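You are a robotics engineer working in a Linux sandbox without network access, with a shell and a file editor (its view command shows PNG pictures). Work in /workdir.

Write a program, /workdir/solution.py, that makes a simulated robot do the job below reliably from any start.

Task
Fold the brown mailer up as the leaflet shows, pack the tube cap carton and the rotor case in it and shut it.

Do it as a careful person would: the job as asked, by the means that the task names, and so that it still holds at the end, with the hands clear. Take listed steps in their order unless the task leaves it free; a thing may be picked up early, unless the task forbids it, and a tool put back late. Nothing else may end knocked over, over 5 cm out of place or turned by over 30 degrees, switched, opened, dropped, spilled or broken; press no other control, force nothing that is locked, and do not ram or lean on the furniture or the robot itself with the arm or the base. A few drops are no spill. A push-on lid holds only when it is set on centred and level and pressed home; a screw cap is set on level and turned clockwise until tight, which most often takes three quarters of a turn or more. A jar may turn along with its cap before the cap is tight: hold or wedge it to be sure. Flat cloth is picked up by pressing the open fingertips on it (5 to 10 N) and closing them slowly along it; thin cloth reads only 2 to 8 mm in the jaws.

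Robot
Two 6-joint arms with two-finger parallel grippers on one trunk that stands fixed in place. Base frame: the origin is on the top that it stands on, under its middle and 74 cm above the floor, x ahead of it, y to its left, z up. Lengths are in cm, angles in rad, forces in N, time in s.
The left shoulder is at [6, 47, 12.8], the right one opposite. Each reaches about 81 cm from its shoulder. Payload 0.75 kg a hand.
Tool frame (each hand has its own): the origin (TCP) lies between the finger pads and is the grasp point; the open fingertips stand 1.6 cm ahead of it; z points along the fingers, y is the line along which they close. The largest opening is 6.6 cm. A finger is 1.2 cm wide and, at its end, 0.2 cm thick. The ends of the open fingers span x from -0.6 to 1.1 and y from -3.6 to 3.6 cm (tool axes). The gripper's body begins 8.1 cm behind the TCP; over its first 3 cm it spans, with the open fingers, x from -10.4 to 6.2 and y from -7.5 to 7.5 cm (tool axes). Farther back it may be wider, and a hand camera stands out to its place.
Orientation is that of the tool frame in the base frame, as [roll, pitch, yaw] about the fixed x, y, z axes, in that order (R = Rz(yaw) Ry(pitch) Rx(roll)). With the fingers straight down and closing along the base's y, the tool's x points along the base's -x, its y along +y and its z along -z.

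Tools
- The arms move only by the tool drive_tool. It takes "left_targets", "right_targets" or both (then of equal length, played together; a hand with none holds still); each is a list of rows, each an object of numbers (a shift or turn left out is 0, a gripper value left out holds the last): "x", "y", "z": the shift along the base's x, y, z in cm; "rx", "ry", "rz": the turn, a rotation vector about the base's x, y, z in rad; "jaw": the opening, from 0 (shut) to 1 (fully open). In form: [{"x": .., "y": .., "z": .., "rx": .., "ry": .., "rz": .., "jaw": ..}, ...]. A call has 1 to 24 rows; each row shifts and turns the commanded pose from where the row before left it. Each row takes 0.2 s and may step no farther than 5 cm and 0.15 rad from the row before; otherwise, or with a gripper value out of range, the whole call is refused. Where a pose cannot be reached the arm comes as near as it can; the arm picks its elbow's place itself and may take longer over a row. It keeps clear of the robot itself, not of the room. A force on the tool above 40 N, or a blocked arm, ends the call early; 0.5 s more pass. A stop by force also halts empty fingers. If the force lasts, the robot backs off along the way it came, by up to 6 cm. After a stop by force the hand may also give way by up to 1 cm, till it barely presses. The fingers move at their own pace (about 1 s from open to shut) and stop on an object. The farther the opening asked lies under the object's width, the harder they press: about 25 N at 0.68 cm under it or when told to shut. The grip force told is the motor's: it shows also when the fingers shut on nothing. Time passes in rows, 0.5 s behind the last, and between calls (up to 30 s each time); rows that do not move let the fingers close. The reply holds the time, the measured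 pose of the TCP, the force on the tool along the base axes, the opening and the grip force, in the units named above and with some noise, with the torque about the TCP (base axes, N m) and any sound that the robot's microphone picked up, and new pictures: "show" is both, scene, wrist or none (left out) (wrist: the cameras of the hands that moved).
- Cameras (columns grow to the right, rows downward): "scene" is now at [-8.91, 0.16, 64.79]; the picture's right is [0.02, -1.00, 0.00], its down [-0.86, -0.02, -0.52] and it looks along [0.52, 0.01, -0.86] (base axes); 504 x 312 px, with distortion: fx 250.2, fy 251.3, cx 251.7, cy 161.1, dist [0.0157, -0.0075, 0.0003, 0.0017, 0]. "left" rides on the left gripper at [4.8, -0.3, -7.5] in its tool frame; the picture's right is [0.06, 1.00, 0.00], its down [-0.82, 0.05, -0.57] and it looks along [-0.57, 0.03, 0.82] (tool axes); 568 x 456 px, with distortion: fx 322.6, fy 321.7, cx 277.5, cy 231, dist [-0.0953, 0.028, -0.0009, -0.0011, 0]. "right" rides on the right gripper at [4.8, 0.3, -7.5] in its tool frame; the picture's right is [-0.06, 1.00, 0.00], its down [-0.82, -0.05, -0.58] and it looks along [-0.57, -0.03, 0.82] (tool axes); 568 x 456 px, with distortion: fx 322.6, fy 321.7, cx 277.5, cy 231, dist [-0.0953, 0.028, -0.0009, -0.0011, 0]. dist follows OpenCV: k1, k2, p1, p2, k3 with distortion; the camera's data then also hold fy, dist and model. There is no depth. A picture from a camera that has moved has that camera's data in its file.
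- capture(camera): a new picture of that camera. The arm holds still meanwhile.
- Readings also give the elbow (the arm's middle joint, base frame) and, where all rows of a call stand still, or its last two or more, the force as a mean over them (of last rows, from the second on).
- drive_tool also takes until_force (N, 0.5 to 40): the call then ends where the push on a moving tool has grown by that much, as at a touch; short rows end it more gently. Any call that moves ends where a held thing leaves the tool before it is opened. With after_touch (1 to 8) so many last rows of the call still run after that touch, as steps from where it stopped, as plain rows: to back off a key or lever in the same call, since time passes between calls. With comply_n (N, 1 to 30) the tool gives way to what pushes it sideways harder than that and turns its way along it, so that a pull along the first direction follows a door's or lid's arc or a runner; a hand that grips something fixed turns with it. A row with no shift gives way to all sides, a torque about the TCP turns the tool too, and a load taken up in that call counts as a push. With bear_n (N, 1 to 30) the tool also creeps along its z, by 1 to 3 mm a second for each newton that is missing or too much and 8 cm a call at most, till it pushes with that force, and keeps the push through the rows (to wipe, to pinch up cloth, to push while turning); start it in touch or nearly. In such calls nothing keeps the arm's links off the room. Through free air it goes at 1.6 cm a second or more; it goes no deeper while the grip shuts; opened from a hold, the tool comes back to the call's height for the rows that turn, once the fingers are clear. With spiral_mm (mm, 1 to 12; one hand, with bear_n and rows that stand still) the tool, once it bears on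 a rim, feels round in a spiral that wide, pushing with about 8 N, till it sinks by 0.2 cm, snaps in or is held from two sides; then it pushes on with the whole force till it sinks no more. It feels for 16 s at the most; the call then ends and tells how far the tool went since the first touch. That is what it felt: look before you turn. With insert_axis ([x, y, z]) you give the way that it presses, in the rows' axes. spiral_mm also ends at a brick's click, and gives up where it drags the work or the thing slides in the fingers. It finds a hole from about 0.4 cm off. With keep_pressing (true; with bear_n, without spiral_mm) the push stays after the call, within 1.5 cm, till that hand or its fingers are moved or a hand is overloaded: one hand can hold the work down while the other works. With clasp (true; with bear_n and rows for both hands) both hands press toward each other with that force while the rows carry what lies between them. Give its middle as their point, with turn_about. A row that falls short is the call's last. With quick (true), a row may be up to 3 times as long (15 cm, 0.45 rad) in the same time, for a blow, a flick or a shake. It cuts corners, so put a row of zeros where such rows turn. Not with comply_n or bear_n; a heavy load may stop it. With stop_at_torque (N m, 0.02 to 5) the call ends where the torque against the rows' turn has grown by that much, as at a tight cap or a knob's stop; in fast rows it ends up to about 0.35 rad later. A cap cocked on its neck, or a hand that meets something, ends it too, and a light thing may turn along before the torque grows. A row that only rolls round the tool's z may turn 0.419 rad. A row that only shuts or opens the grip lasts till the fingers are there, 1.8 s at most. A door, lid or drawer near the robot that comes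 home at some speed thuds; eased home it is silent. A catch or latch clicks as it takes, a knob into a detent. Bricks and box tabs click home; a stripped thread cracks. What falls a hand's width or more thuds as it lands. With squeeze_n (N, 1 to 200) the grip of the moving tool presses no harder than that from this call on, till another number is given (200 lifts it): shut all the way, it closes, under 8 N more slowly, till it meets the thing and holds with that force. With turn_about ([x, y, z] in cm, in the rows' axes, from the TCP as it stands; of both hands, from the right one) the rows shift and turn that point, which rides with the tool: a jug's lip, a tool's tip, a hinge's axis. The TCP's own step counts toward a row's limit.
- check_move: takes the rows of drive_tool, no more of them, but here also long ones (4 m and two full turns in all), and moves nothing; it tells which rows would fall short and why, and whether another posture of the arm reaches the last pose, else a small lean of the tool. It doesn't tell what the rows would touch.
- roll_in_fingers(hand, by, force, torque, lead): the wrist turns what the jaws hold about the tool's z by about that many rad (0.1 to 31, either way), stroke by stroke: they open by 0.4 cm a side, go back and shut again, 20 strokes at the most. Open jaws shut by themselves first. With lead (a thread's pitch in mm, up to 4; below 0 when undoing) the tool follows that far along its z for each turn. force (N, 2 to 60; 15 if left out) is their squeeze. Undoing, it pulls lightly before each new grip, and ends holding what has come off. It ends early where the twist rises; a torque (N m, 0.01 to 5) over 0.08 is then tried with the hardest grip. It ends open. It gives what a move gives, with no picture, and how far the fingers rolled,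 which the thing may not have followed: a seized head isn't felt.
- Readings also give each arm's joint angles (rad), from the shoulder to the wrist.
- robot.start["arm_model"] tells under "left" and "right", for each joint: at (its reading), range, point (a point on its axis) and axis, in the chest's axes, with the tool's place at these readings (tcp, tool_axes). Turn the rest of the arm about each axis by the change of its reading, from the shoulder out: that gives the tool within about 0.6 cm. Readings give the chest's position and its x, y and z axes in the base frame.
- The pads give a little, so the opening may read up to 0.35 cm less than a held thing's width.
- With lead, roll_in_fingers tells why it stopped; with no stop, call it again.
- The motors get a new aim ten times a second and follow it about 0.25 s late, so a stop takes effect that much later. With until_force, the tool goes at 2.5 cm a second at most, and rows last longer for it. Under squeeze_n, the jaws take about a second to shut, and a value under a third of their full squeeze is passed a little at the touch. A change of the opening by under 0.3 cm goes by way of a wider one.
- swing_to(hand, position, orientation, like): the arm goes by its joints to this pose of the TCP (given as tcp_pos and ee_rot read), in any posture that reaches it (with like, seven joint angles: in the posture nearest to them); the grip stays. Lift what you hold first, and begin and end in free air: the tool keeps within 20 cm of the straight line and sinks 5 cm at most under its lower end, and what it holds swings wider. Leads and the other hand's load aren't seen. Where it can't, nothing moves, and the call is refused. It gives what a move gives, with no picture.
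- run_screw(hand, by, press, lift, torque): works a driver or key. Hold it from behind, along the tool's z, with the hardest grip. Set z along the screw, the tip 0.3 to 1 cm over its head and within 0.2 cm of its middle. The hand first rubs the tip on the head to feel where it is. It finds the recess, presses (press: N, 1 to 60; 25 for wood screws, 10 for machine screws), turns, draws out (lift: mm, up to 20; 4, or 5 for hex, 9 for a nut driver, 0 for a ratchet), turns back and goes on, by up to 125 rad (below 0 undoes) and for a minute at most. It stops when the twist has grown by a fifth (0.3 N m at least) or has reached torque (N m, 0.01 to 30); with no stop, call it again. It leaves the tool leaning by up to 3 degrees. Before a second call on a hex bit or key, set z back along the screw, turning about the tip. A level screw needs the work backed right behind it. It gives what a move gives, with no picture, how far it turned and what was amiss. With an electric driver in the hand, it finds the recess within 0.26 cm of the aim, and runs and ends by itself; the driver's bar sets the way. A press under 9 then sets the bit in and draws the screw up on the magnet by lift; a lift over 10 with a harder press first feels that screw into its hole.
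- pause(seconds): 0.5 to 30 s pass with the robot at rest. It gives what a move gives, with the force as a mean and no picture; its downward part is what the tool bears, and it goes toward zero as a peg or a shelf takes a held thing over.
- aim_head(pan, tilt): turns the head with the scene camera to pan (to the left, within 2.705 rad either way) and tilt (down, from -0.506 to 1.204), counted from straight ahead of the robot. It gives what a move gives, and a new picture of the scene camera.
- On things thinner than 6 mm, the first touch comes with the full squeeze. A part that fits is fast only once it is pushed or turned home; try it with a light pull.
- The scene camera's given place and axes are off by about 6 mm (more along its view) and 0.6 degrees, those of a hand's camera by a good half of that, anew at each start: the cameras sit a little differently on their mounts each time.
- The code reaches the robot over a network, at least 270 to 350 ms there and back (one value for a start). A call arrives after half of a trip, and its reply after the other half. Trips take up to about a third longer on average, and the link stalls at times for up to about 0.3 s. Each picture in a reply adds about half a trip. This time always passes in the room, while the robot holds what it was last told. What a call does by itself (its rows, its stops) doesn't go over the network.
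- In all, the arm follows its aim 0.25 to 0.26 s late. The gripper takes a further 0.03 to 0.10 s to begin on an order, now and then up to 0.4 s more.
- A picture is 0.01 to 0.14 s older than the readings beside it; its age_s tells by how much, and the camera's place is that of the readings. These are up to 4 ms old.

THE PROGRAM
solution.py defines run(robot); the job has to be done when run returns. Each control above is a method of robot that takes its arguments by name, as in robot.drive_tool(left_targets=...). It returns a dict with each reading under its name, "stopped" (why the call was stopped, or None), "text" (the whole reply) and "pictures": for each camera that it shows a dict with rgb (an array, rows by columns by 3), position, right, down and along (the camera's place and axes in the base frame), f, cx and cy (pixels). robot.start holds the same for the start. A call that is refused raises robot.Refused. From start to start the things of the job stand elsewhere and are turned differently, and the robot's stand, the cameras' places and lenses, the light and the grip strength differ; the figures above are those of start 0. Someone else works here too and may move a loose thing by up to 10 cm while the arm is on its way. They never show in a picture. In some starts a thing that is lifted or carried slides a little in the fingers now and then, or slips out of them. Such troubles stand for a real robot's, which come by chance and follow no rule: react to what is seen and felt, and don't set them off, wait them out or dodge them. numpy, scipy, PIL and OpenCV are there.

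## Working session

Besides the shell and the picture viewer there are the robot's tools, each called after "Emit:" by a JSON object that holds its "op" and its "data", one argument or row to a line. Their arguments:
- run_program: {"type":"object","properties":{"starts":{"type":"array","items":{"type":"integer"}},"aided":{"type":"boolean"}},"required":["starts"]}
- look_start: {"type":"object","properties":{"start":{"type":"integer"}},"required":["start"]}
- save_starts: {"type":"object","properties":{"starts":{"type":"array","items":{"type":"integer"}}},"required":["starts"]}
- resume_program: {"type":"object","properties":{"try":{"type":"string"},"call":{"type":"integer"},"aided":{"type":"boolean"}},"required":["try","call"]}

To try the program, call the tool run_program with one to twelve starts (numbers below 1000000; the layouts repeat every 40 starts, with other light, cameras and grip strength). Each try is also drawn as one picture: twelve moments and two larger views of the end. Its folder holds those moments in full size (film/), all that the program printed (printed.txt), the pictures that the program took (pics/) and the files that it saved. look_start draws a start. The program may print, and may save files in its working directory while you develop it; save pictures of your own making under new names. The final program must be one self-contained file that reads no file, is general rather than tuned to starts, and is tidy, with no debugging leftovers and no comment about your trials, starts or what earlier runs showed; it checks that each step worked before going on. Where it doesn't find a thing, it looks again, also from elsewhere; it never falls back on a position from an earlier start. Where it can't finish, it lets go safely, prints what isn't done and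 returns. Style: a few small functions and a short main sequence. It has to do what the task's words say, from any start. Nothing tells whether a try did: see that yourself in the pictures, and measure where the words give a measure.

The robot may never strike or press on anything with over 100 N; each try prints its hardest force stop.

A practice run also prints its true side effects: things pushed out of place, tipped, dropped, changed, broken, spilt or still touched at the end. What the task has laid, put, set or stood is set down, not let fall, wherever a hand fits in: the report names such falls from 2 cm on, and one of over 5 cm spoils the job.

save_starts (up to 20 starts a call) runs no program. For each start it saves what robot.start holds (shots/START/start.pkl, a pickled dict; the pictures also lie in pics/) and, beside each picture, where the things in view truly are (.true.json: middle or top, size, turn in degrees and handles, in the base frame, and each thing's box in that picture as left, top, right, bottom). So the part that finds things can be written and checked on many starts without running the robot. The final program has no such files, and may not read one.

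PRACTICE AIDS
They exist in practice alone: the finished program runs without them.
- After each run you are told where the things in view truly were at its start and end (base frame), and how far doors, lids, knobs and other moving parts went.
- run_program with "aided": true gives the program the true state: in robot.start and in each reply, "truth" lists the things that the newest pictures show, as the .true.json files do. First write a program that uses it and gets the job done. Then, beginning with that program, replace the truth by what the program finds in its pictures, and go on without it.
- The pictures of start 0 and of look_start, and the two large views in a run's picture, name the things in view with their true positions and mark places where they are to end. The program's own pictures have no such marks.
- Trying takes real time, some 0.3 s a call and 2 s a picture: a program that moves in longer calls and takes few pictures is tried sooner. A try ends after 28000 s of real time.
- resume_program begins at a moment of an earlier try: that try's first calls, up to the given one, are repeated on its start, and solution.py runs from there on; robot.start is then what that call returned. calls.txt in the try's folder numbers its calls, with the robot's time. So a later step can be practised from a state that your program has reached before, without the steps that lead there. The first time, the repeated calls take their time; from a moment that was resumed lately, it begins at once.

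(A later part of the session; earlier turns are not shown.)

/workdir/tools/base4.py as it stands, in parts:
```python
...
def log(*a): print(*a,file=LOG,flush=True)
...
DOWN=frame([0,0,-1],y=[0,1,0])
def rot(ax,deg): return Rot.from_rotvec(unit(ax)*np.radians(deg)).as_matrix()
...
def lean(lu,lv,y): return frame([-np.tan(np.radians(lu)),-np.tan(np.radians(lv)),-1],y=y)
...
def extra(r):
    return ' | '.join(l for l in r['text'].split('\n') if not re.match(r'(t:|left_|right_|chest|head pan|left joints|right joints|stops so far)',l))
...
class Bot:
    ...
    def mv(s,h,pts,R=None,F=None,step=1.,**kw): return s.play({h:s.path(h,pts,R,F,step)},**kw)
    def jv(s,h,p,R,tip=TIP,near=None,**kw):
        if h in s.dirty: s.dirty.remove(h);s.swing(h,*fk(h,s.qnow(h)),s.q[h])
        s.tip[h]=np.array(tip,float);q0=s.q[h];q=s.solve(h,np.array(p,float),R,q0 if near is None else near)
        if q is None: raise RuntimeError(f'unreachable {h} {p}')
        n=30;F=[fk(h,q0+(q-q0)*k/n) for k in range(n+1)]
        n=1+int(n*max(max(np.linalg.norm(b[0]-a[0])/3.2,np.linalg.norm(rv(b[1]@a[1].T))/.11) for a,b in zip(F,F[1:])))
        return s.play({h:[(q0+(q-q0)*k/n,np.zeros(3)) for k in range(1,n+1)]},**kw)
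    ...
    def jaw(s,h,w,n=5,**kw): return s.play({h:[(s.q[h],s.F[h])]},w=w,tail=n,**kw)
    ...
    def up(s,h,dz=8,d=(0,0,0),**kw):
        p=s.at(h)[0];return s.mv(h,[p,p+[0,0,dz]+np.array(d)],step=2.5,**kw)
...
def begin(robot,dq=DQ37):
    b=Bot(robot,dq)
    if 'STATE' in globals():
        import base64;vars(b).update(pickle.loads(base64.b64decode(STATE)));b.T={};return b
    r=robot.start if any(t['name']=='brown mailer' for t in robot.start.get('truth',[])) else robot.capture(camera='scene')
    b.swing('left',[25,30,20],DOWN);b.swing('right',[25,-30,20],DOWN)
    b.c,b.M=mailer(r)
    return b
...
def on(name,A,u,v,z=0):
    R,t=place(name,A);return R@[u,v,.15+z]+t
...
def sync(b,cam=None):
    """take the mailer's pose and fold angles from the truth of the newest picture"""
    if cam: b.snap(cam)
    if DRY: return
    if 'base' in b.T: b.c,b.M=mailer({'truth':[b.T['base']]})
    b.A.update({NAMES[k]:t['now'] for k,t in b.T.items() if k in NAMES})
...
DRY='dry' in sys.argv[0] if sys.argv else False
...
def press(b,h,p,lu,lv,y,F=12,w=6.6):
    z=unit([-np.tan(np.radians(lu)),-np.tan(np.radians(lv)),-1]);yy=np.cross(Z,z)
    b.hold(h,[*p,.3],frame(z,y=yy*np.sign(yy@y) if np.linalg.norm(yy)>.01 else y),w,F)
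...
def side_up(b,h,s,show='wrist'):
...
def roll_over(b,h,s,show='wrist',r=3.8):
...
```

```bash
cd /workdir; cat tools/dry.py; cat tools/l.sh; cat tools/st.py; cat tools/last.sh; tail -30 solution.py; cat tools/plan.py
```

```text
"""kinematic dry run of solution.py: python3 tools/dry.py [snap.pkl]; reports reach + clearances (uses b.A fold angles)"""
import sys,pickle,numpy as np,os
from scipy.spatial.transform import Rotation as Rot
from scipy.spatial import cKDTree
src=open('/workdir/solution.py').read();os.makedirs('/tmp/dry',exist_ok=True)
start=pickle.load(open(sys.argv[1] if len(sys.argv)>1 else '/workdir/shots/37/start.pkl','rb'));start=start[0] if isinstance(start,tuple) else start
if 'truth' not in start:
    import json;start['truth']=json.load(open('/workdir/shots/37/pics/000_scene.true.json'))['things']
os.chdir('/tmp/dry');G={};exec(src,G)
class Stub:
    class Refused(Exception): pass
    def __init__(s): s.start=start;s.pose={};s.q={};s.w={'left':6.6,'right':6.6};s.t=0
    def reply(s):
        r=dict(start);r.update(t=s.t,stopped=None,text='',pictures={})
        for h,(p,R) in s.pose.items():
            r[h+'_contact_force']=[0,0,0];r[h+'_tcp_pos']=p;r[h+'_ee_rot']=Rot.from_matrix(R).as_euler('xyz');r[h+'_joint angles']=np.insert(s.q[h],2,0);r[h+'_grip_width']=max(s.w[h],.25) if s.w[h]>0 else (5.5 if s.sq<100 else .25)
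        return r
    sq=200
    def swing_to(s,hand,position,orientation,like):
        s.pose[hand]=(np.array(position),Rot.from_euler('xyz',orientation).as_matrix());s.q[hand]=G['ik'](hand,*s.pose[hand],np.delete(like,2));return s.reply()
    def drive_tool(s,left_targets=None,right_targets=None,squeeze_n=None,**kw):
        s.sq=squeeze_n or s.sq
        for h,rows in (('left',left_targets),('right',right_targets)):
            for r in rows or []:
                p,R=s.pose[h];s.pose[h]=(p+[r['x'],r['y'],r['z']],Rot.from_rotvec([r['rx'],r['ry'],r['rz']]).as_matrix()@R)
                q=G['ik'](h,*s.pose[h],s.q[h]);s.q[h]=s.q[h] if q is None else q
                if 'jaw' in r: s.w[h]=r['jaw']*6.6
        s.t+=.2*len(left_targets or right_targets)+.8;return s.reply()
    def capture(s,camera): return s.reply()
    def pause(s,seconds): return s.reply()
Bot=G['Bot'];play=Bot.play;out=[]
def pts(b,h,q,w):
    p,R=G['fk'](h,q);return [((x@R.T+p)-b.c)@b.M for x in G['hand_points'](w)]
def play2(b,paths,**kw):
    w0=dict(b.w);q0=dict(b.q);A0=dict(getattr(b,'Aprev',b.A));r=play(b,paths,**kw);A1=b.A;b.Aprev=dict(A1)
    for h,P in paths.items():
        m={};o=G['OTHER'][h];ot=cKDTree(np.vstack(pts(b,o,b.q[o],b.w[o])))
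        for i,(q,F) in enumerate(P):
            k=(i+1)/len(P);A={n:A0.get(n,0)+(A1.get(n,0)-A0.get(n,0))*k for n in A1}
            f,body=pts(b,h,q,w0[h]+(b.w[h]-w0[h])*k);W=np.vstack([f,body])@b.M.T+b.c
            c={'table':body[:,2].min(),'hand':ot.query(np.vstack([f,body]))[0].min()-.5,'post':np.hypot(W[:,0],W[:,1]).min()-4.5,'q5x10':abs(q[4])*3,'lim':10*min((q-G['LIMITS'][:,0]).min(),(G['LIMITS'][:,1]-q).min())}
            for n in G['PANELS']:
                if G['on'](n,A,*G['PANELS'][n][3].mean(0))[2]>.5:
                    c['B:'+n]=G['panel_dist'](n,A,body).min();c['f:'+n]=G['panel_dist'](n,A,f).min()+.7
            for n,x in c.items(): m[n]=min(m.get(n,99),x)
        bad={n:round(float(x-(.7 if n[:2]=='f:' else 0)),1) for n,x in m.items() if x<1}
        f=sys._getframe(1)
        while f.f_back and f.f_code.co_name in ('mv','jv','jaw','up','touch','turn','play2'): f=f.f_back
        if bad or '-v' in sys.argv: print(f'{b.last["t"]:.0f} {f.f_code.co_name}:{f.f_lineno} {h[0]}',b.at(h)[0].round(1),str(bad).replace("'",''))
    return r
Bot.play=play2
stub=Stub()
if "STATE" in G:
    import base64;S=pickle.loads(base64.b64decode(G["STATE"]));stub.pose=dict(S["cmd"]);stub.q=dict(S["q"]);stub.w=dict(S["w"]);stub.start=stub.reply()
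try: G["run"](stub)
except Exception as e:
    import traceback;print(' < '.join(f'{f.name}:{f.lineno}' for f in traceback.extract_tb(e.__traceback__)[::-1]),repr(e)[:300])
#!/bin/bash
# compact log: each truth line with the move before it
d=$(ls -d /workdir/runs/* | tail -1); echo $d; tail -3 $d/printed.txt 2>/dev/null | cut -c1-250
python3 - $d <<'P'
import sys,re,os
L=[l.rstrip() for l in open(sys.argv[1]+'/log.txt')];out=[];prev={}
for i,l in enumerate(L):
    if l.startswith('   #'):
        t=l.split();keep=[]
        for x in t:
            if '=' in x:
                k,v=x.split('=')
                if prev.get(k)==v: continue
                prev[k]=v
            keep.append(x)
        m=L[i-1] if i and not L[i-1].startswith('   #') else ''
        m=re.sub(r'-?\d+\.\d+',lambda x:f'{float(x[0]):.1f}',re.sub(r' +',' ',re.sub(r' to \[.*?\]','',m))).replace('[ ','[').replace(' ]',']')
        out.append(m[:150]+' '+' '.join(keep).replace(', 0.2]',']'))
    elif 'stop' in l or 'short' in l or l.startswith('*'): out.append(l[:260])
print('\n'.join(out[-int(os.environ.get('N',45)):]))
P
if [ -n "$1" ]; then cd $d/pics; python3 /workdir/tools/mont.py /workdir/v/a.png ${2:-4} ${3:-0.7} $(ls $1 | grep -v ^000 | tail -${K:-16}); fi
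"""st.py RUN TIME: append the saved Bot state at the call nearest that time to solution.py; prints the call number"""
import sys,pickle,glob,base64
d=glob.glob(f'/workdir/runs/{sys.argv[1]}_*')[0];t=float(sys.argv[2]);f=open(d+'/state.pkl','rb');S=[]
try:
    while 1: S.append(pickle.load(f))
except EOFError: pass
ts,st=min(S,key=lambda s:abs(s[0]-t))
c=min((l.split() for l in open(d+'/calls.txt') if l[0].isdigit()),key=lambda l:abs(float(l[1])-ts))
open('/workdir/solution.py','a').write(f'\nSTATE={base64.b64encode(pickle.dumps(st))!r}\n');print(d.split('/')[-1],'t',ts,'call',c)
#!/bin/bash
# usage: last.sh [glob] [cols] [scale]
d=$(ls -d /workdir/runs/* | tail -1); echo $d; cut -c1-330 $d/log.txt | tail -${N:-60}
if [ -n "$1" ]; then cd $d/pics; python3 /workdir/tools/mont.py /workdir/v/a.png ${2:-4} ${3:-0.7} $(ls $1 | grep -v ^000 | tail -${K:-16}); fi
    carry(b,h,name,ramp(20,**{name:(0,peak)}),show=show)
    carry(b,h,name,ramp(10,**{name:(peak,.58*(peak-14))}))
    leave(b,h,w=2.5,d=5,show=show);b.up(h,6,d=[0,6*s,0])
def side_up(b,h,s,show='wrist'):
    k='L' if s>0 else 'R';H=Hinge([0,14.92*s,.15],s*V)
    a0=b.A['inner'+k];b.A.update({'inner'+k:50,'top'+k:0,'outer'+k:0})
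    grab(b,h,Hinge([2,14.92*s,.15],s*V),a0,5.58,50,flip=-s,side=15*s,show=show)
    O=Hinge([0,8.33*s,.15],s*V)
    for e in ({'outer':(0,45),'inner':(50,30),'top':(0,0)},{'outer':(45,91),'inner':(30,25),'top':(0,5)}):
        As=ramp(8,**{n+k:v for n,v in e.items()});carry(b,h,'inner'+k,As,F=[2*O.normal(A['outer'+k]) for A in As],show=show)
    carry(b,h,'inner'+k,ramp(8,**{'outer'+k:(91,46),'inner'+k:(25,20),'top'+k:(5,0)}))
    leave(b,h,w=3,d=4,show=show)
def roll_over(b,h,s,show='wrist',r=3.8):
    k='L' if s>0 else 'R'
    def pose(o,be,ln,w):
        A={'outer'+k:o,'top'+k:be/2,'inner'+k:be/2};R=lean(0,ln*s,V)
        p=on('inner'+k,A,0,s*(14.92+r),-.15);b.A.update(A)
        return p+R[:,1]*s*(w/2+(.2 if o+be<160 else 0)),R
    p,R=pose(46,20,25,6.6);b.jv(h,p+s*3*V+2*Z,R,w=6.6);b.mv(h,p+s*1.2*V)
    for seg in (((46,20,25,6.6),(90,35,20,6.6)),((90,35,20,6.6),(91,90,20,6.6)),((91,90,20,6.6),(91,120,20,4.6)),((91,120,20,4.6),(91,150,0,3)),((91,150,0,3),(90,180,0,1))):
        S=np.linspace(*seg,7)[1:];P=[pose(*x) for x in S]
        b.mv(h,[x[0] for x in P],[x[1] for x in P],w=[seg[0][3],seg[1][3]],step=2,show=show)
    b.jaw(h,0,show=show);log('*',extra(b.last)[:200])
    b.jaw(h,3,show=show);b.up(h,8,show=show)
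def run(robot):
    b=begin(robot);sync(b,'scene')
    if DRY: b.A.update(front=70,back=75,lid=-26,flap=-20,wingL=8,innerL=20,innerR=20,fearL=76,fearR=76,bearL=75,bearR=75);b.c=np.array([24.6,1.8,0]);b.M=rot(Z,-3)
    press(b,'right',(0,-3.2),0,-15,U,w=5.5)
    side_up(b,'left',1);roll_over(b,'left',1)
    b.jv('left',[3,28,18],DOWN);b.up('right',12,d=[0,-3,0]);b.jv('right',[3,-28,18],DOWN,show='scene')
import os;os.makedirs('/tmp/dry',exist_ok=True);os.chdir('/tmp/dry')
exec(open('/workdir/tools/base4.py').read())
def branch(h,poses,c=(23,0,0),head=0):
    """poses: (tip point,R) in box coords -> per IK branch: ok, min|q5|, max step, limit margin"""
    M=rot(Z,head);out=[]
    P=[(np.array(c)+M@(p-R@TIP),M@R) for p,R in poses]
    for q in iks(h,*P[0]):
        Q=[q]
        for p,R in P[1:]:
            q=ik(h,p,R,q)
            if q is None or abs(q-Q[-1]).max()>.9: break
            Q.append(q)
        Q=np.array(Q)
        out.append((len(Q)==len(P),len(Q),round(abs(Q[:,4]).min(),2),round(abs(np.diff(Q,axis=0)).max(),2) if len(Q)>1 else 0,round(min((Q-LIMITS[:,0]).min(),(LIMITS[:,1]-Q).min()),2),Q[0,3:].round(1).tolist(),Q[-1,3:].round(1).tolist()))
    return max(out) if out else None
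def clear(poses,As,w=.3,skip=()):
    m={}
    f,body=hand_points(w)
    for (p,R),A in zip(poses,As):
        X=(body-TIP)@R.T+p;m['table']=min(m.get('table',99),X[:,2].min())
        for n in PANELS:
            if n not in skip and on(n,A,*PANELS[n][3].mean(0))[2]>.5: m[n]=min(m.get(n,99),panel_dist(n,A,X).min())
    return {k:round(float(v),1) for k,v in m.items() if v<2}
```

```bash
cd /workdir; ls runs/036_start37 runs/036_start37/film; ls start0/pics; ls v; tail -5 runs/036_start37/calls.txt; cat tools/mont.py
```

```text
runs/036_start37:
calls.txt
film
film.png
log.txt
pics
printed.txt
snap01.pkl
snap02.pkl
snap03.pkl
snap04.pkl
snap05.pkl
snap06.pkl
snap07.pkl
snap08.pkl
snap09.pkl
snap10.pkl
snap11.pkl
snap12.pkl
snap13.pkl
snap14.pkl
snap15.pkl
snap16.pkl
solution.py
state.pkl

runs/036_start37/film:
00_148s.png
01_166s.png
02_175s.png
03_197s.png
04_213s.png
05_230s.png
06_246s.png
07_275s.png
08_297s.png
09_331s.png
10_351s.png
11_374s.png
000_left.json
000_left.png
000_right.json
000_right.png
000_scene.json
000_scene.png
a.png
b.png
flat.pkl
fric.pkl
m0.png
m12.png
138 362.2 s drive_tool
139 363.9 s drive_tool
140 366.1 s drive_tool
141 368.7 s drive_tool
142 373.3 s drive_tool
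import pickle,sys,numpy as np
from PIL import Image, ImageDraw
def montage(ims,cols,out,scale=1,labels=None):
    ims=[Image.fromarray(i) if isinstance(i,np.ndarray) else i for i in ims]
    w=max(i.width for i in ims);h=max(i.height for i in ims)
    w=int(w*scale);h=int(h*scale)
    rows=(len(ims)+cols-1)//cols
    M=Image.new('RGB',(w*cols,h*rows))
    for k,i in enumerate(ims):
        i=i.convert('RGB').resize((int(i.width*scale),int(i.height*scale)),Image.LANCZOS)
        if labels: ImageDraw.Draw(i).text((3,3),str(labels[k]),fill=(255,0,0))
        M.paste(i,((k%cols)*w,(k//cols)*h))
    M.save(out)
if __name__=='__main__':
    out=sys.argv[1];cols=int(sys.argv[2]);sc=float(sys.argv[3]);fs=sys.argv[4:]
    montage([Image.open(f) for f in fs],cols,out,sc,[f.split('/')[-1] for f in fs])
```

View /workdir/start0/pics/000_scene.png

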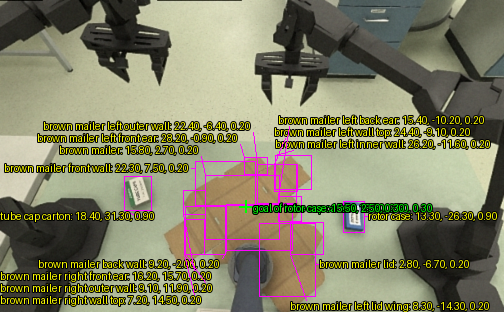

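View /workdir/runs/036_start37/film.png

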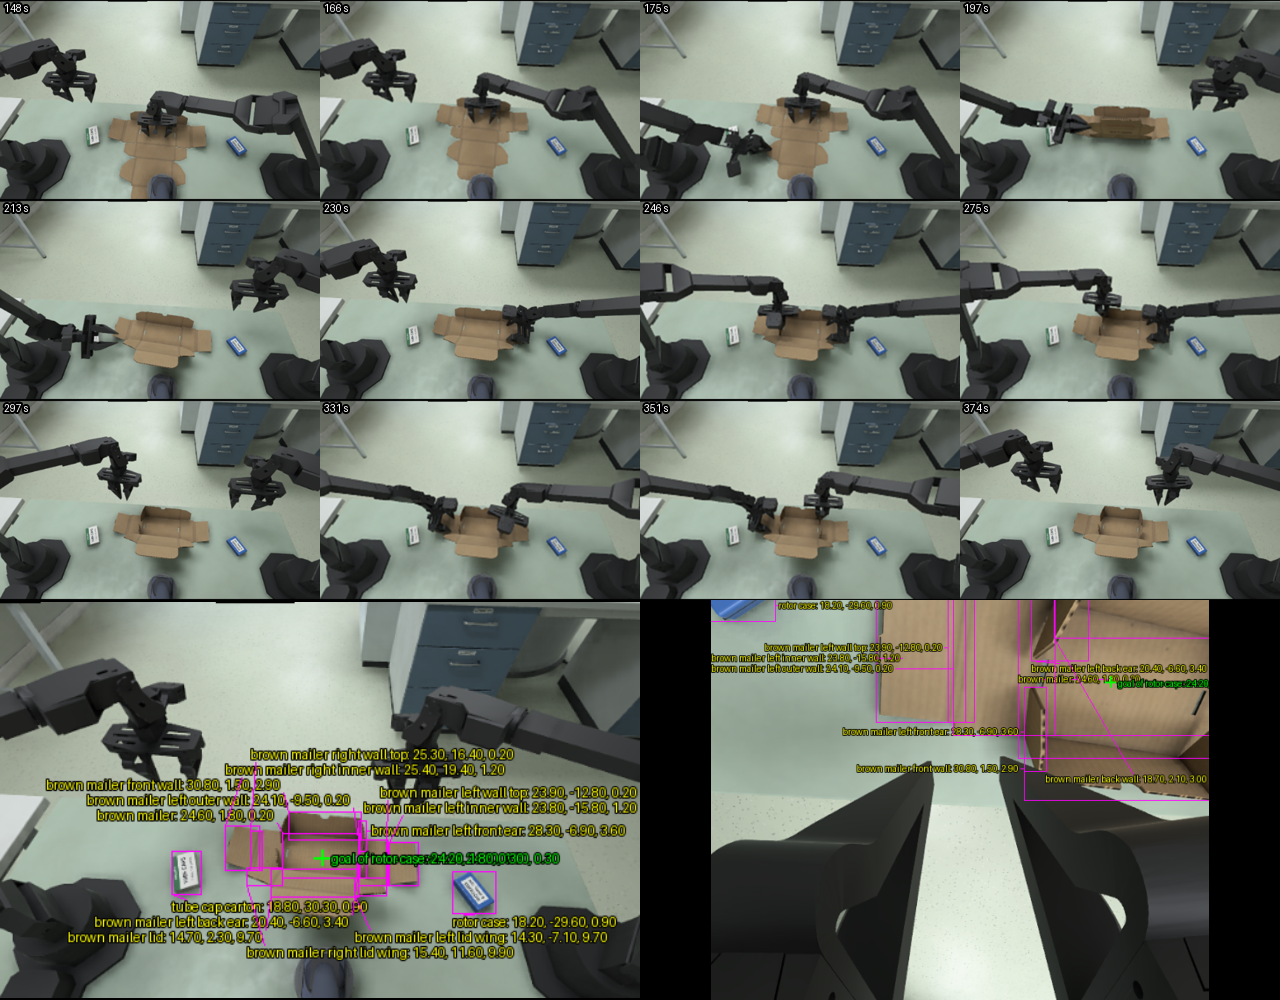

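```bash
cd /workdir; python3 tools/dry.py shots/37/start.pkl
```

```text
14 grab:303 l [ 2.  18.6  1.2] {f:innerL: -0.1}
18 grab:306 l [ 2.  17.3  3. ] {f:innerL: -0.1}
20 carry:290 l [ 2.  14.   8.4] {f:innerL: -0.1}
24 carry:290 l [2.  6.2 9.9] {hand: -0.2, lim: 0.4, f:innerL: -0.1}
29 carry:290 l [ 2.  14.4  8.3] {hand: 0.2, f:innerL: -0.1}
37 roll_over:344 l [0.  9.4 8.7] {f:innerL: -0.0}
39 roll_over:344 l [-0.   7.   5.5] {f:innerL: -0.0}
41 roll_over:344 l [0.  6.5 3.8] {f:outerL: 0.2, f:innerL: -0.0}
44 roll_over:344 l [-0.   7.1  3. ] {hand: 0.1, f:outerL: 0.1, f:topL: 0.2, f:innerL: -0.0}
46 roll_over:344 l [0.  8.  2.2] {hand: 0.0, f:bearL: 0.2, f:outerL: 0.0, f:topL: 0.1, f:innerL: -0.0}
48 roll_over:345 l [0.  8.  2.2] {hand: 0.0, f:bearL: 0.2, f:outerL: -0.1, f:topL: 0.0, f:innerL: -0.1}
50 roll_over:346 l [0.  8.  2.2] {hand: 0.0, f:bearL: 0.3}
52 roll_over:346 l [-0.   8.  10.2] {hand: 0.0, f:bearL: 0.3}
```

```bash
cd /workdir; cat tools/base4.py - > solution.py <<'E'
def run(robot):
    b=begin(robot);sync(b,'scene')
    if DRY: b.A.update(front=70,back=75,lid=-26,flap=-20,wingL=8,innerL=20,innerR=20,fearL=76,fearR=76,bearL=75,bearR=75);b.c=np.array([24.6,1.8,0]);b.M=rot(Z,-3)
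    press(b,'right',(0,-11.5),0,-30,-U)
    side_up(b,'left',1,'both');roll_over(b,'left',1,'both')
    b.jv('left',[3,28,18],DOWN);b.up('right',12,d=[0,-3,0]);b.jv('right',[3,-28,18],DOWN,show='scene')
E
python3 tools/dry.py shots/37/start.pkl
```

```text
14 grab:303 l [ 2.  18.6  1.2] {f:innerL: -0.1}
18 grab:306 l [ 2.  17.3  3. ] {f:innerL: -0.1}
20 carry:290 l [ 2.  14.   8.4] {f:innerL: -0.1}
25 carry:290 l [2.  6.2 9.9] {hand: 0.1, lim: 0.4, f:innerL: -0.1}
29 carry:290 l [ 2.  14.4  8.3] {hand: 1.0, f:innerL: -0.1}
37 roll_over:344 l [0.  9.4 8.7] {f:innerL: -0.0}
39 roll_over:344 l [-0.   7.   5.5] {f:innerL: -0.0}
42 roll_over:344 l [0.  6.5 3.8] {f:outerL: 0.2, f:innerL: -0.0}
44 roll_over:344 l [-0.   7.1  3. ] {f:outerL: 0.1, f:topL: 0.2, f:innerL: -0.0}
46 roll_over:344 l [0.  8.  2.2] {f:bearL: 0.2, f:outerL: 0.0, f:topL: 0.1, f:innerL: -0.0}
48 roll_over:345 l [0.  8.  2.2] {f:bearL: 0.2, f:outerL: -0.1, f:topL: 0.0, f:innerL: -0.1}
50 roll_over:346 l [0.  8.  2.2] {f:bearL: 0.3}
52 roll_over:346 l [-0.   8.  10.2] {f:bearL: 0.3}
```

Emit:
{"op": "resume_program", "data": {
  "try": "036_start37",
  "call": 142,
  "aided": true
}}

```text
start 37: the program ran to its end; ended at 446 s after 29 calls; force stops 0; side effects: none; picture: runs/037_start37/film.png
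truly, at the start (base frame, cm): brown mailer middle [22.7, 2.4, 0.2], turned 95.0 degrees; tube cap carton middle [18.8, 30.3, 0.9], turned 23.0 degrees; brown mailer inside top [22.3, 2.3, 0.3], turned 95.0 degrees; rotor case middle [18.2, -29.6, 0.9], turned 30.0 degrees; brown mailer left wall top middle [24.0, -12.2, 0.2], turned to -0.0 degrees (shut 90.0, open 0.0); brown mailer left outer wall middle [23.7, -8.9, 0.2], turned to -0.0 degrees (shut 90.0, open 0.0); brown mailer left inner wall middle [24.3, -15.3, 0.2], turned to -0.0 degrees (shut 90.0, open 0.0); brown mailer left front ear middle [31.6, -7.1, 0.2], turned to -0.0 degrees (shut 90.0, open 0.0); brown mailer left back ear middle [15.7, -8.6, 0.2], turned to 0.0 degrees (shut 90.0, open 0.0); brown mailer front wall middle [30.7, 3.1, 0.2], turned to 0.0 degrees (shut 90.0, open 0.0); brown mailer right front ear middle [29.7, 13.3, 0.2], turned to -0.0 degrees (shut 90.0, open 0.0); brown mailer back wall middle [14.6, 1.6, 0.2], turned to -0.0 degrees (shut 90.0, open 0.0); brown mailer right outer wall middle [21.7, 13.6, 0.2], turned to -0.0 degrees (shut 90.0, open 0.0); brown mailer right wall top middle [21.4, 16.9, 0.2], turned to -0.0 degrees (shut 90.0, open 0.0); brown mailer right inner wall middle [21.1, 20.1, 0.2], turned to -0.0 degrees (shut 90.0, open 0.0); brown mailer left lid wing middle [7.6, -8.4, 0.2], turned to 0.0 degrees (shut 90.0, open 0.0)
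truly, at the end (base frame, cm): brown mailer middle [24.5, 1.7, 0.2], turned 87.0 degrees; tube cap carton middle [18.8, 30.3, 0.9], turned 23.0 degrees; brown mailer inside top [24.1, 1.7, 0.3], turned 87.0 degrees; rotor case middle [18.2, -29.6, 0.9], turned 30.0 degrees; brown mailer left inner wall middle [23.6, -15.9, 1.2], turned to 20.1 degrees (shut 90.0, open 0.0); brown mailer right wall top middle [25.2, 13.7, 5.1], turned to 18.0 degrees (shut 90.0, open 0.0); brown mailer right inner wall middle [25.1, 11.6, 7.2], turned to 71.4 degrees (shut 90.0, open 0.0); brown mailer left wall top middle [23.7, -12.9, 0.2], turned to 0.7 degrees (shut 90.0, open 0.0); brown mailer right lid wing middle [14.7, 11.5, 9.5], turned to 8.4 degrees (shut 90.0, open 0.0); brown mailer right outer wall middle [25.1, 11.8, 2.5], turned to 52.0 degrees (shut 90.0, open 0.0); brown mailer left front ear middle [28.3, -7.1, 3.6], turned to 77.0 degrees (shut 90.0, open 0.0); brown mailer left lid wing middle [13.5, -7.1, 9.4], turned to 1.2 degrees (shut 90.0, open 0.0); brown mailer right front ear middle [29.2, 9.9, 3.6], turned to 77.1 degrees (shut 90.0, open 0.0); brown mailer left outer wall middle [23.9, -9.6, 0.2], turned to 0.0 degrees (shut 90.0, open 0.0); brown mailer left back ear middle [20.1, -6.7, 3.5], turned to 74.8 degrees (shut 90.0, open 0.0); brown mailer right back ear middle [21.0, 10.4, 3.5], turned to 75.2 degrees (shut 90.0, open 0.0)
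truly, parts that move: brown mailer left wall top turns from 90 (shut) to 0 (open) degrees: -0 at the start, -0.2 to 0.8 on the way, 0.7 at the end; brown mailer left outer wall turns from 90 (shut) to 0 (open) degrees: -0 at the start, -0.1 to 1.3 on the way, 0 at the end; brown mailer left inner wall turns from 90 (shut) to 0 (open) degrees: -0 at the start, -0 to 20.2 on the way, 20.1 at the end; brown mailer left front ear turns from 90 (shut) to 0 (open) degrees: -0 at the start, -1.1 to 144.8 on the way, 77 at the end; brown mailer left back ear turns from 90 (shut) to 0 (open) degrees: 0 at the start, -10.5 to 143.5 on the way, 74.8 at the end; brown mailer front wall turns from 90 (shut) to 0 (open) degrees: 0 at the start, 0 to 70.5 on the way, 67.1 at the end; brown mailer right front ear turns from 90 (shut) to 0 (open) degrees: -0 at the start, -1 to 144.5 on the way, 77.1 at the end; brown mailer back wall turns from 90 (shut) to 0 (open) degrees: -0 at the start, -0 to 79.3 on the way, 71.3 at the end
```

```bash
cd /workdir; tools/l.sh '*left.png' 4 0.55
```

```text
/workdir/runs/037_start37
 #1 [24.6, 1.8] y87 t0 bearR=75 fearR=77 innerR=20 bearL=74 fearL=77 innerL=20 wingL=8
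391 l err [-0.1 0.1 0.0] push [0.1 -2.2 -1.9] F 3 w 2.4 #2 [24.6, 1.8] y87 t0 back=75
395 l err [0.0 0.1 0.1] push [-0.2 -1.3 -2.2] F 2 w 0.2 #3 [24.6, 1.8] y87 t0 innerL=41 topL=8
* depth 1.8672180960087925
398 l err [0.1 -0.1 0.1] push [-1.5 -1.4 -3.7] F 7 w 0.2 #4 [24.7, 1.7] y86 t0 innerL=26 outerL=46 topL=4
403 l err [-0.1 -0.2 0.0] push [-1.3 1.2 -2.2] F 14 w 0.2 #5 [24.6, 1.7] y87 t0 front=68 bearL=97 fearL=96 innerL=24 outerL=92
411 l err [0.0 -0.1 0.0] push [0.1 0.3 -0.1] F 3 w 3.0 #6 [24.6, 1.7] y87 t0 back=72 fearL=77 innerL=21 outerL=45
417 l err [0.1 0.1 -0.0] push [-0.7 -0.4 -0.5] F 6 w 6.6 #7 [24.6, 1.7] y87 t0 bearL=90 fearL=90 innerL=30 outerL=90 topL=6
419 l err [0.1 -0.1 0.1] push [-0.3 0.2 -1.5] F 5 w 6.6 #8 [24.6, 1.7] y87 t0 back=71 bearL=108 fearL=105 innerL=66 outerL=96 topL=19
422 l err [-0.0 -0.1 0.1] push [0.1 0.3 -1.8] F 4 w 4.6 #9 [24.6, 1.7] y87 t0 front=67 bearL=88 fearL=88 innerL=104 outerL=87 topL=17
424 l err [0.0 -0.2 0.2] push [-0.2 0.5 -2.] F 7 w 3.0 #10 [24.6, 1.7] y87 t0 bearL=90 fearL=90 innerL=126 outerL=90 topL=18
428 l err [0.1 -0.7 0.9] push [-0.1 1.2 -9.3] F 10 w 2.0 #11 [24.6, 1.7] y87 t0 innerL=124 topL=33
430 l err [0.0 -0.6 0.9] push [-0.1 1.3 -9.9] F 8 w 1.8 #12 [24.6, 1.7] y87 t0 innerL=123 topL=37
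*
433 l err [0.0 -0.8 1.1] push [-0. 1.8 -11.5] F 2 w 3.0 #13 [24.6, 1.7] y87 t0 bearL=89 fearL=89 innerL=118 topL=30
436 l err [-0.0 -0.1 -0.1] push [0. 0.3 1.4] F 4 w 3.0 #14 [24.5, 1.7] y87 t0 bearL=75 fearL=77 innerL=71 outerL=52 topL=18
446 r err [0.1 -0.0 -0.1] push [-0.6 0.1 2.3] F 4 w 6.6 #15 [24.5, 1.7] y87 t0
```

View /workdir/v/a.png

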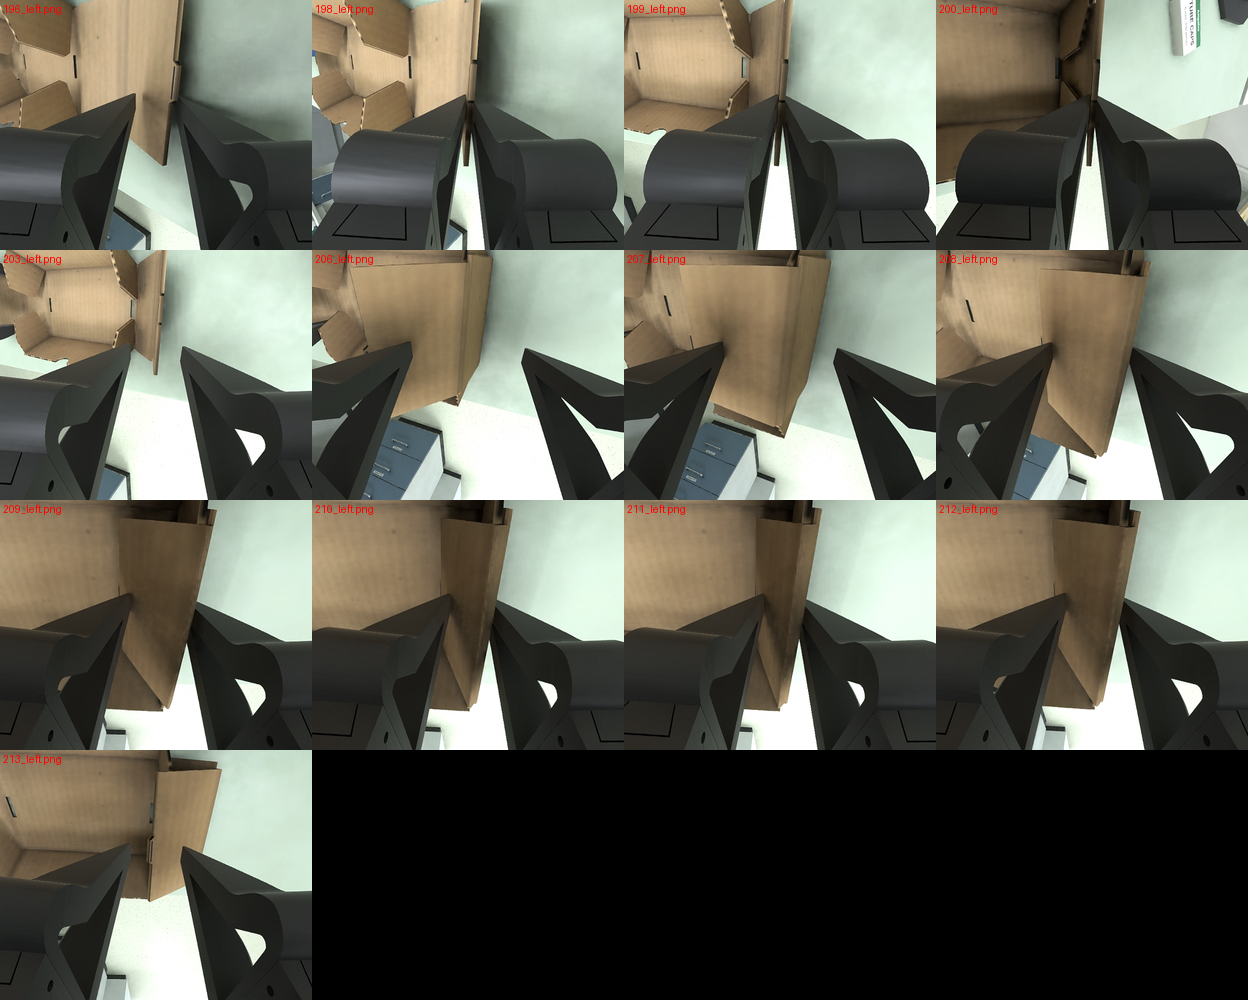

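```bash
cd /workdir
grep -l "innerL\|riw=" runs/*/log.txt | head; for r in runs/02[5-9]_* runs/03[0-3]_*; do echo $r; grep -h "inner\|iw=" $r/log.txt | head -12 | cut -c1-160; done | head -90; cat runs/032_start37/solution.py | tail -22
```

```text
runs/028_start37/log.txt
runs/029_start37/log.txt
runs/030_start37/log.txt
runs/031_start37/log.txt
runs/032_start37/log.txt
runs/033_start37/log.txt
runs/034_start37/log.txt
runs/035_start37/log.txt
runs/036_start37/log.txt
runs/037_start37/log.txt
runs/025_start37
runs/026_start37
runs/027_start37
runs/028_start37
   #2 [22.7, 2.7, 0.2] y96 t0  innerL=17
   #3 [22.7, 2.7, 0.2] y96 t0  innerL=17
runs/029_start37
   #2 [22.7, 2.8, 0.2] y96 t0  innerL=46
   #3 [22.7, 2.8, 0.2] y96 t0  innerL=21
   #4 [22.7, 2.6, 0.2] y95 t0  innerL=21 wingL=42
   #5 [22.7, 2.6, 0.2] y95 t0  innerL=21 wingL=18
   #6 [22.7, 2.4, 0.2] y94 t0  innerR=48 topR=2 innerL=21
   #7 [22.7, 2.6, 0.2] y94 t0  innerR=21 innerL=21
runs/030_start37
   #1 [22.7, 2.6, 0.2] y94 t0  innerR=21 innerL=21 wingL=18
   #2 [22.4, 2.5, 0.2] y93 t0  front=43 innerR=21 innerL=21
   #3 [22.7, 2.5, 0.2] y94 t0  front=17 innerR=21 innerL=21
   #4 [22.7, 2.5, 0.2] y94 t0  front=17 innerR=21 innerL=21
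   #5 [20.2, 2.3, 0.2] y92 t0  front=17 innerR=21 innerL=21
   #6 [20.2, 2.3, 0.2] y92 t0  front=17 innerR=21
   #7 [20.2, 2.3, 0.2] y92 t0  front=17 innerR=21
   #8 [20.2, 2.3, 0.2] y92 t0  front=17 innerR=21
   #9 [20.3, 2.4, 0.2] y93 t0  front=17 innerR=21 innerL=21
   #10 [20.3, 2.4, 0.2] y93 t0  front=17 innerR=21 innerL=21
runs/031_start37
   #1 [22.7, 2.5, 0.2] y94 t0  front=17 innerR=21 innerL=21 wingL=18
   #2 [22.7, 2.5, 0.2] y94 t0  front=17 innerR=21 innerL=21
   #3 [21.7, 2.2, 0.2] y95 t0  front=43 innerR=21 innerL=21
   #4 [22.7, 2.9, 0.2] y94 t0  front=137 fearR=-2 innerR=21 fearL=-2
   #5 [18.9, 2.7, 0.2] y89 t0  front=73 innerR=21 innerL=21
   #6 [18.3, 2.7, 0.2] y89 t0  front=73 innerR=21 innerL=21
   #7 [18.1, 2.8, 0.2] y89 t0  front=72 innerR=21 innerL=21
   #8 [18.1, 2.8, 0.2] y89 t0  front=72 innerR=21 innerL=21
runs/032_start37
   #1 [18.1, 2.8, 0.2] y89 t0  front=72 innerR=21 innerL=21 wingL=18
   #2 [22.1, 3.1, 0.2] y88 t0  front=72 innerR=21
runs/033_start37
   #1 [22.1, 3.1, 0.2] y88 t0  front=72 innerR=21 innerL=21 wingL=18
   #6 [22.8, 3.0, 0.2] y86 t0  front=72 innerL=20 wingL=22
   #7 [22.8, 3.0, 0.2] y86 t0  front=72 innerR=21 innerL=20 wingL=22
   #8 [22.8, 3.0, 0.2] y86 t0  front=72 innerR=21 innerL=20 wingL=22
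   #9 [22.8, 3.0, 0.2] y86 t0  front=72 innerR=21 innerL=20 wingL=22
   #10 [22.8, 3.0, 0.2] y86 t0  front=72 innerR=21 innerL=20 wingL=22
   #11 [22.8, 3.0, 0.2] y86 t0  front=72 innerR=21 innerL=20 wingL=22
   #12 [22.8, 3.0, 0.2] y86 t0  innerR=21 innerL=20 wingL=22
def go(b,h,p,R,wrist):
    b.tip[h]=TIP;b.dirty.discard(h);P=b.c+b.M@(np.array(p)-R@TIP);q=max(iks(h,P,b.M@R),key=lambda q:q[4]*wrist);log('* go',q);b.swing(h,P,b.M@R,q);b.way[h]=np.zeros(6)
def run(robot):
    b=begin(robot);sync(b,'scene')
    if DRY: b.A.update(front=72,wingL=18,innerL=21,innerR=21);b.c=np.array([18.1,2.8,0]);b.M=np.eye(3)
    press(b,'right',(-1,0),10,0,V,F=10)
    p=b.at('right')[0];b.mv('right',p+[5,0,0],F=-10*Z+4*U);b.mv('right',p+[5,0,0],F=-3*Z,tail=0);b.up('right',10,show='wrist');sync(b)
    if DRY: b.c=np.array([23.1,2.8,0])
    h='left';H=Hinge([-17,7.2,.15],V)
    a0=b.A['wingL'];b.A['wingL']=45
    go(b,h,[-16,12,10],H.hand(20,1,-10),-1)
    press(b,'right',(-1.5,1),20,0,V)
    grab(b,h,H,a0,4.9,45,flip=1,side=-14,show='wrist')
    B=Hinge([-5.16,0,.15],-U)
    for a0,a1,w0,w1 in ((0,45,45,22),(45,90,22,0)):
        As=ramp(8,back=(a0,a1),wingL=(w0,w1));carry(b,h,'wingL',As,F=[4*B.normal(A['back']) for A in As],show='both')
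    b.mv(h,b.at(h)[0],F=-10*Z+4*U)
    b.up('right',9,d=[6,-8,0]);b.jv('right',[3,-28,18],DOWN,show='scene')
    for a0,a1,l0,l1 in ((90,125,0,-20),(125,160,-20,-50)):
        As=ramp(7,back=(a0,a1),lid=(l0,l1));carry(b,h,'wingL',As,F=-10*Z+2*U,show='both')
    carry(b,h,'wingL',ramp(12,back=(160,85),lid=(-50,-21)),F=-4*Z,show='both')
    leave(b,h,d=7,show='both')
```

```bash
cd /workdir; cat >> tools/base4.py <<'E'
def roll_over(b,h,s,show='wrist'):
    k='L' if s>0 else 'R'
    def pose(o,t,i,r,ln,w):
        A={'outer'+k:o,'top'+k:t,'inner'+k:i};R=lean(0,ln*s,V)
        p=on('inner'+k,A,0,s*(14.92+r),-.15);b.A.update(A)
        return p+R[:,1]*s*(w/2+(.2 if o+t+i<160 else 0)),R
    W=[(46,0,20,4.2,25,6.6),(90,6,30,4.2,20,6.6),(91,18,66,4.2,20,6.6),(91,18,104,4.3,20,4.8),(90,18,126,4.7,15,3.4),(90,37,123,5.2,10,2.4)]
    p,R=pose(*W[0]);b.jv(h,p+s*3*V+2*Z,R,w=6.6);b.mv(h,p+s*1.2*V)
    for seg in zip(W,W[1:]):
        S=np.linspace(*seg,7)[1:];P=[pose(*x) for x in S]
        b.mv(h,[x[0] for x in P],[x[1] for x in P],w=[seg[0][5],seg[1][5]],step=2,show=show if seg[1][2]>100 else None,F=-4*Z*(seg[1][2]>100))
E
cat tools/base4.py - > solution.py <<'E'
def run(robot):
    b=begin(robot);h='left';s=1
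    roll_over(b,h,1)
    b.mv(h,[0,7.9,1.3],lean(0,5,V),F=-5*Z,w=[2.4,0],tail=3,show='wrist');log('*',extra(b.last)[:200])
    b.mv(h,[0,7.9,1.1],lean(0,-12,V),F=-5*Z,tail=3,show='wrist');log('*',extra(b.last)[:200])
    b.mv(h,[0,7.9,1.1],lean(0,0,V),w=2,tail=3,show='wrist')
    b.jaw(h,0,show='wrist');log('*',extra(b.last)[:200])
    b.jaw(h,3,show='wrist');b.up(h,8,show='wrist')
    b.jv('left',[3,28,18],DOWN);b.up('right',12,d=[0,-3,0]);b.jv('right',[3,-28,18],DOWN,show='scene')
E
python3 tools/st.py 037 411;python3 tools/dry.py shots/37/start.pkl
```

```text
037_start37 t 410.8 call ['158', '410.8', 's', 'drive_tool']
6 roll_over:357 l [-0.   9.2  9. ] {f:innerL: 0.0}
8 roll_over:357 l [0.  6.9 6.1] {f:innerL: -0.0}
10 roll_over:357 l [0.  6.6 3.7] {f:innerL: -0.0}
12 roll_over:357 l [-0.   6.9  2.6] {f:outerL: 0.0, f:innerL: -0.0}
14 roll_over:357 l [-0.   7.2  1.6] {f:outerL: -0.1, f:innerL: -0.0}
16 run:361 l [-0.   7.9  1.3] {f:outerL: -0.1, f:topL: -0.0, f:innerL: -0.1}
18 run:362 l [-0.   7.9  1.1] {f:outerL: -0.1, f:topL: 0.0, f:innerL: -0.1}
20 run:363 l [-0.   7.9  1.1] {f:outerL: -0.1, f:topL: -0.1, f:innerL: -0.1}
22 run:364 l [-0.   7.9  1.1] {f:outerL: -0.1, f:topL: -0.1, f:innerL: -0.1}
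24 run:365 l [-0.   7.9  1.1] {f:innerL: -0.1}
26 run:365 l [-0.   7.9  9.1] {f:innerL: -0.1}
```

Emit:
{"op": "resume_program", "data": {
  "try": "037_start37",
  "call": 158,
  "aided": true
}}

```text
start 37: the program ran to its end; ended at 452 s after 18 calls; force stops 0; side effects: none; picture: runs/038_start37/film.png
truly, at the start (base frame, cm): brown mailer middle [22.7, 2.4, 0.2], turned 95.0 degrees; tube cap carton middle [18.8, 30.3, 0.9], turned 23.0 degrees; brown mailer inside top [22.3, 2.3, 0.3], turned 95.0 degrees; rotor case middle [18.2, -29.6, 0.9], turned 30.0 degrees; brown mailer left wall top middle [24.0, -12.2, 0.2], turned to -0.0 degrees (shut 90.0, open 0.0); brown mailer left outer wall middle [23.7, -8.9, 0.2], turned to -0.0 degrees (shut 90.0, open 0.0); brown mailer left inner wall middle [24.3, -15.3, 0.2], turned to -0.0 degrees (shut 90.0, open 0.0); brown mailer left front ear middle [31.6, -7.1, 0.2], turned to -0.0 degrees (shut 90.0, open 0.0); brown mailer left back ear middle [15.7, -8.6, 0.2], turned to 0.0 degrees (shut 90.0, open 0.0); brown mailer front wall middle [30.7, 3.1, 0.2], turned to 0.0 degrees (shut 90.0, open 0.0); brown mailer right front ear middle [29.7, 13.3, 0.2], turned to -0.0 degrees (shut 90.0, open 0.0); brown mailer back wall middle [14.6, 1.6, 0.2], turned to -0.0 degrees (shut 90.0, open 0.0); brown mailer right outer wall middle [21.7, 13.6, 0.2], turned to -0.0 degrees (shut 90.0, open 0.0); brown mailer right wall top middle [21.4, 16.9, 0.2], turned to -0.0 degrees (shut 90.0, open 0.0); brown mailer right inner wall middle [21.1, 20.1, 0.2], turned to -0.0 degrees (shut 90.0, open 0.0); brown mailer left lid wing middle [7.6, -8.4, 0.2], turned to 0.0 degrees (shut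 90.0, open 0.0)
truly, at the end (base frame, cm): brown mailer middle [24.9, 2.5, 0.2], turned 87.0 degrees; tube cap carton middle [18.8, 30.3, 0.9], turned 23.0 degrees; brown mailer inside top [24.5, 2.5, 0.3], turned 87.0 degrees; rotor case middle [18.2, -29.6, 0.9], turned 30.0 degrees; brown mailer right wall top middle [25.5, 14.6, 5.1], turned to 21.6 degrees (shut 90.0, open 0.0); brown mailer right inner wall middle [25.4, 12.4, 7.0], turned to 73.4 degrees (shut 90.0, open 0.0); brown mailer left inner wall middle [24.1, -15.1, 1.2], turned to 20.0 degrees (shut 90.0, open 0.0); brown mailer right lid wing middle [15.3, 12.2, 9.7], turned to 8.4 degrees (shut 90.0, open 0.0); brown mailer right outer wall middle [25.4, 12.7, 2.4], turned to 50.6 degrees (shut 90.0, open 0.0); brown mailer left wall top middle [24.3, -12.1, 0.2], turned to 0.6 degrees (shut 90.0, open 0.0); brown mailer right front ear middle [29.5, 10.7, 3.6], turned to 77.1 degrees (shut 90.0, open 0.0); brown mailer left lid wing middle [14.2, -6.4, 9.5], turned to 1.1 degrees (shut 90.0, open 0.0); brown mailer right back ear middle [21.4, 11.2, 3.5], turned to 75.2 degrees (shut 90.0, open 0.0); brown mailer left front ear middle [28.8, -6.2, 3.6], turned to 76.9 degrees (shut 90.0, open 0.0); brown mailer left outer wall middle [24.4, -8.8, 0.2], turned to -0.0 degrees (shut 90.0, open 0.0); brown mailer left back ear middle [20.6, -5.9, 3.5], turned to 74.8 degrees (shut 90.0, open 0.0)
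truly, parts that move: brown mailer left wall top turns from 90 (shut) to 0 (open) degrees: -0 at the start, -0 to 0.7 on the way, 0.6 at the end; brown mailer left outer wall turns from 90 (shut) to 0 (open) degrees: -0 at the start, -0.7 to 0.3 on the way, -0 at the end; brown mailer left inner wall turns from 90 (shut) to 0 (open) degrees: -0 at the start, -0 to 20.1 on the way, 20 at the end; brown mailer left front ear turns from 90 (shut) to 0 (open) degrees: -0 at the start, -0 to 77.1 on the way, 76.9 at the end; brown mailer left back ear turns from 90 (shut) to 0 (open) degrees: 0 at the start, 0 to 74.9 on the way, 74.8 at the end; brown mailer front wall turns from 90 (shut) to 0 (open) degrees: 0 at the start, 0 to 69.3 on the way, 67.1 at the end; brown mailer right front ear turns from 90 (shut) to 0 (open) degrees: -0 at the start, -0 to 99.4 on the way, 77.1 at the end; brown mailer back wall turns from 90 (shut) to 0 (open) degrees: -0 at the start, -0 to 75.2 on the way, 72.6 at the end
```

```bash
cd /workdir; tools/l.sh '*left.png' 4 0.55
```

```text
/workdir/runs/038_start37
421 l err [-0.1 -0.0 -0.0] push [0.9 0.4 -5.4] F 7 w 4.9 #7 [24.6, 1.7] y87 t0 back=72 front=68 bearR=75 fearR=77 innerR=20 bearL=88 fearL=87 innerL=114 outerL=86 topL=9
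423 l to [-0.    6.87  2.55] err [-0.13 -0.18  0.2 ] push [0. 0. 0.] F 3 w 3.74 stopped in row 5 (left hand): the held thing left the tool; the commanded pose is now the measured one
423 l err [-0.1 -0.2 0.2] push [0. 0. 0.] F 3 w 3.7 stopped in row 5 (left hand): the held thing left the tool; the commanded pose is now the measured #8 [24.5, 1.7] y87 t0 bearL=90 fearL=90 innerL=128 outerL=90 topL=10
425 l err [0.0 0. 0.4] push [0.2 -1.5 -10.9] F 4 w 3.5 #9 [24.7, 1.9, 0.3] y87 t1 innerL=129 topL=12
427 l err [0.2 -0.2 1.0] push [0.3 -2.6 -18.5] F 13 w 2.7 #10 [24.9, 1.7] y87 t0 innerL=125 topL=26
429 l err [0.3 -0.6 1.1] push [0.4 -0.6 -16.6] F 9 w 2.1 #11 [24.9, 1.7] y87 t0 innerL=123 topL=36
*
432 l err [0.5 -0.6 1.1] push [-1. 3.8 -15.5] F 12 w 1.7 #12 [25.1, 1.2] y87 t0 front=67 innerL=124 topL=47
*
434 l err [0.2 -0.5 1.2] push [0.1 0.3 -15.5] F 7 w 2.3 #13 [25.0, 1.9] y87 t0 back=73 innerL=120 topL=38
436 l err [0.3 -0.4 1.3] push [-0.2 0.3 -16.7] F 4 w 1.8 #14 [25.0, 1.7] y87 t0 innerL=123 topL=42
*
439 l err [0.3 -0.5 1.3] push [-0. 0.5 -17.1] F 3 w 3.0 #15 [25.0, 2.2] y87 t0 bearL=89 fearL=89 innerL=118 topL=33
441 l err [0.3 -0.2 1.0] push [0.3 -0.6 -10.6] F 3 w 3.0 #16 [24.9, 2.5] y87 t0 bearL=76 fearL=78 innerL=74 wingL=8 outerL=51 topL=22
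452 r err [0.7 0.8 0.9] push [-0.5 4.1 3.7] F 3 w 6.6 #17 [24.9, 2.5] y87 t0 bearL=75 fearL=77 innerL=73
```

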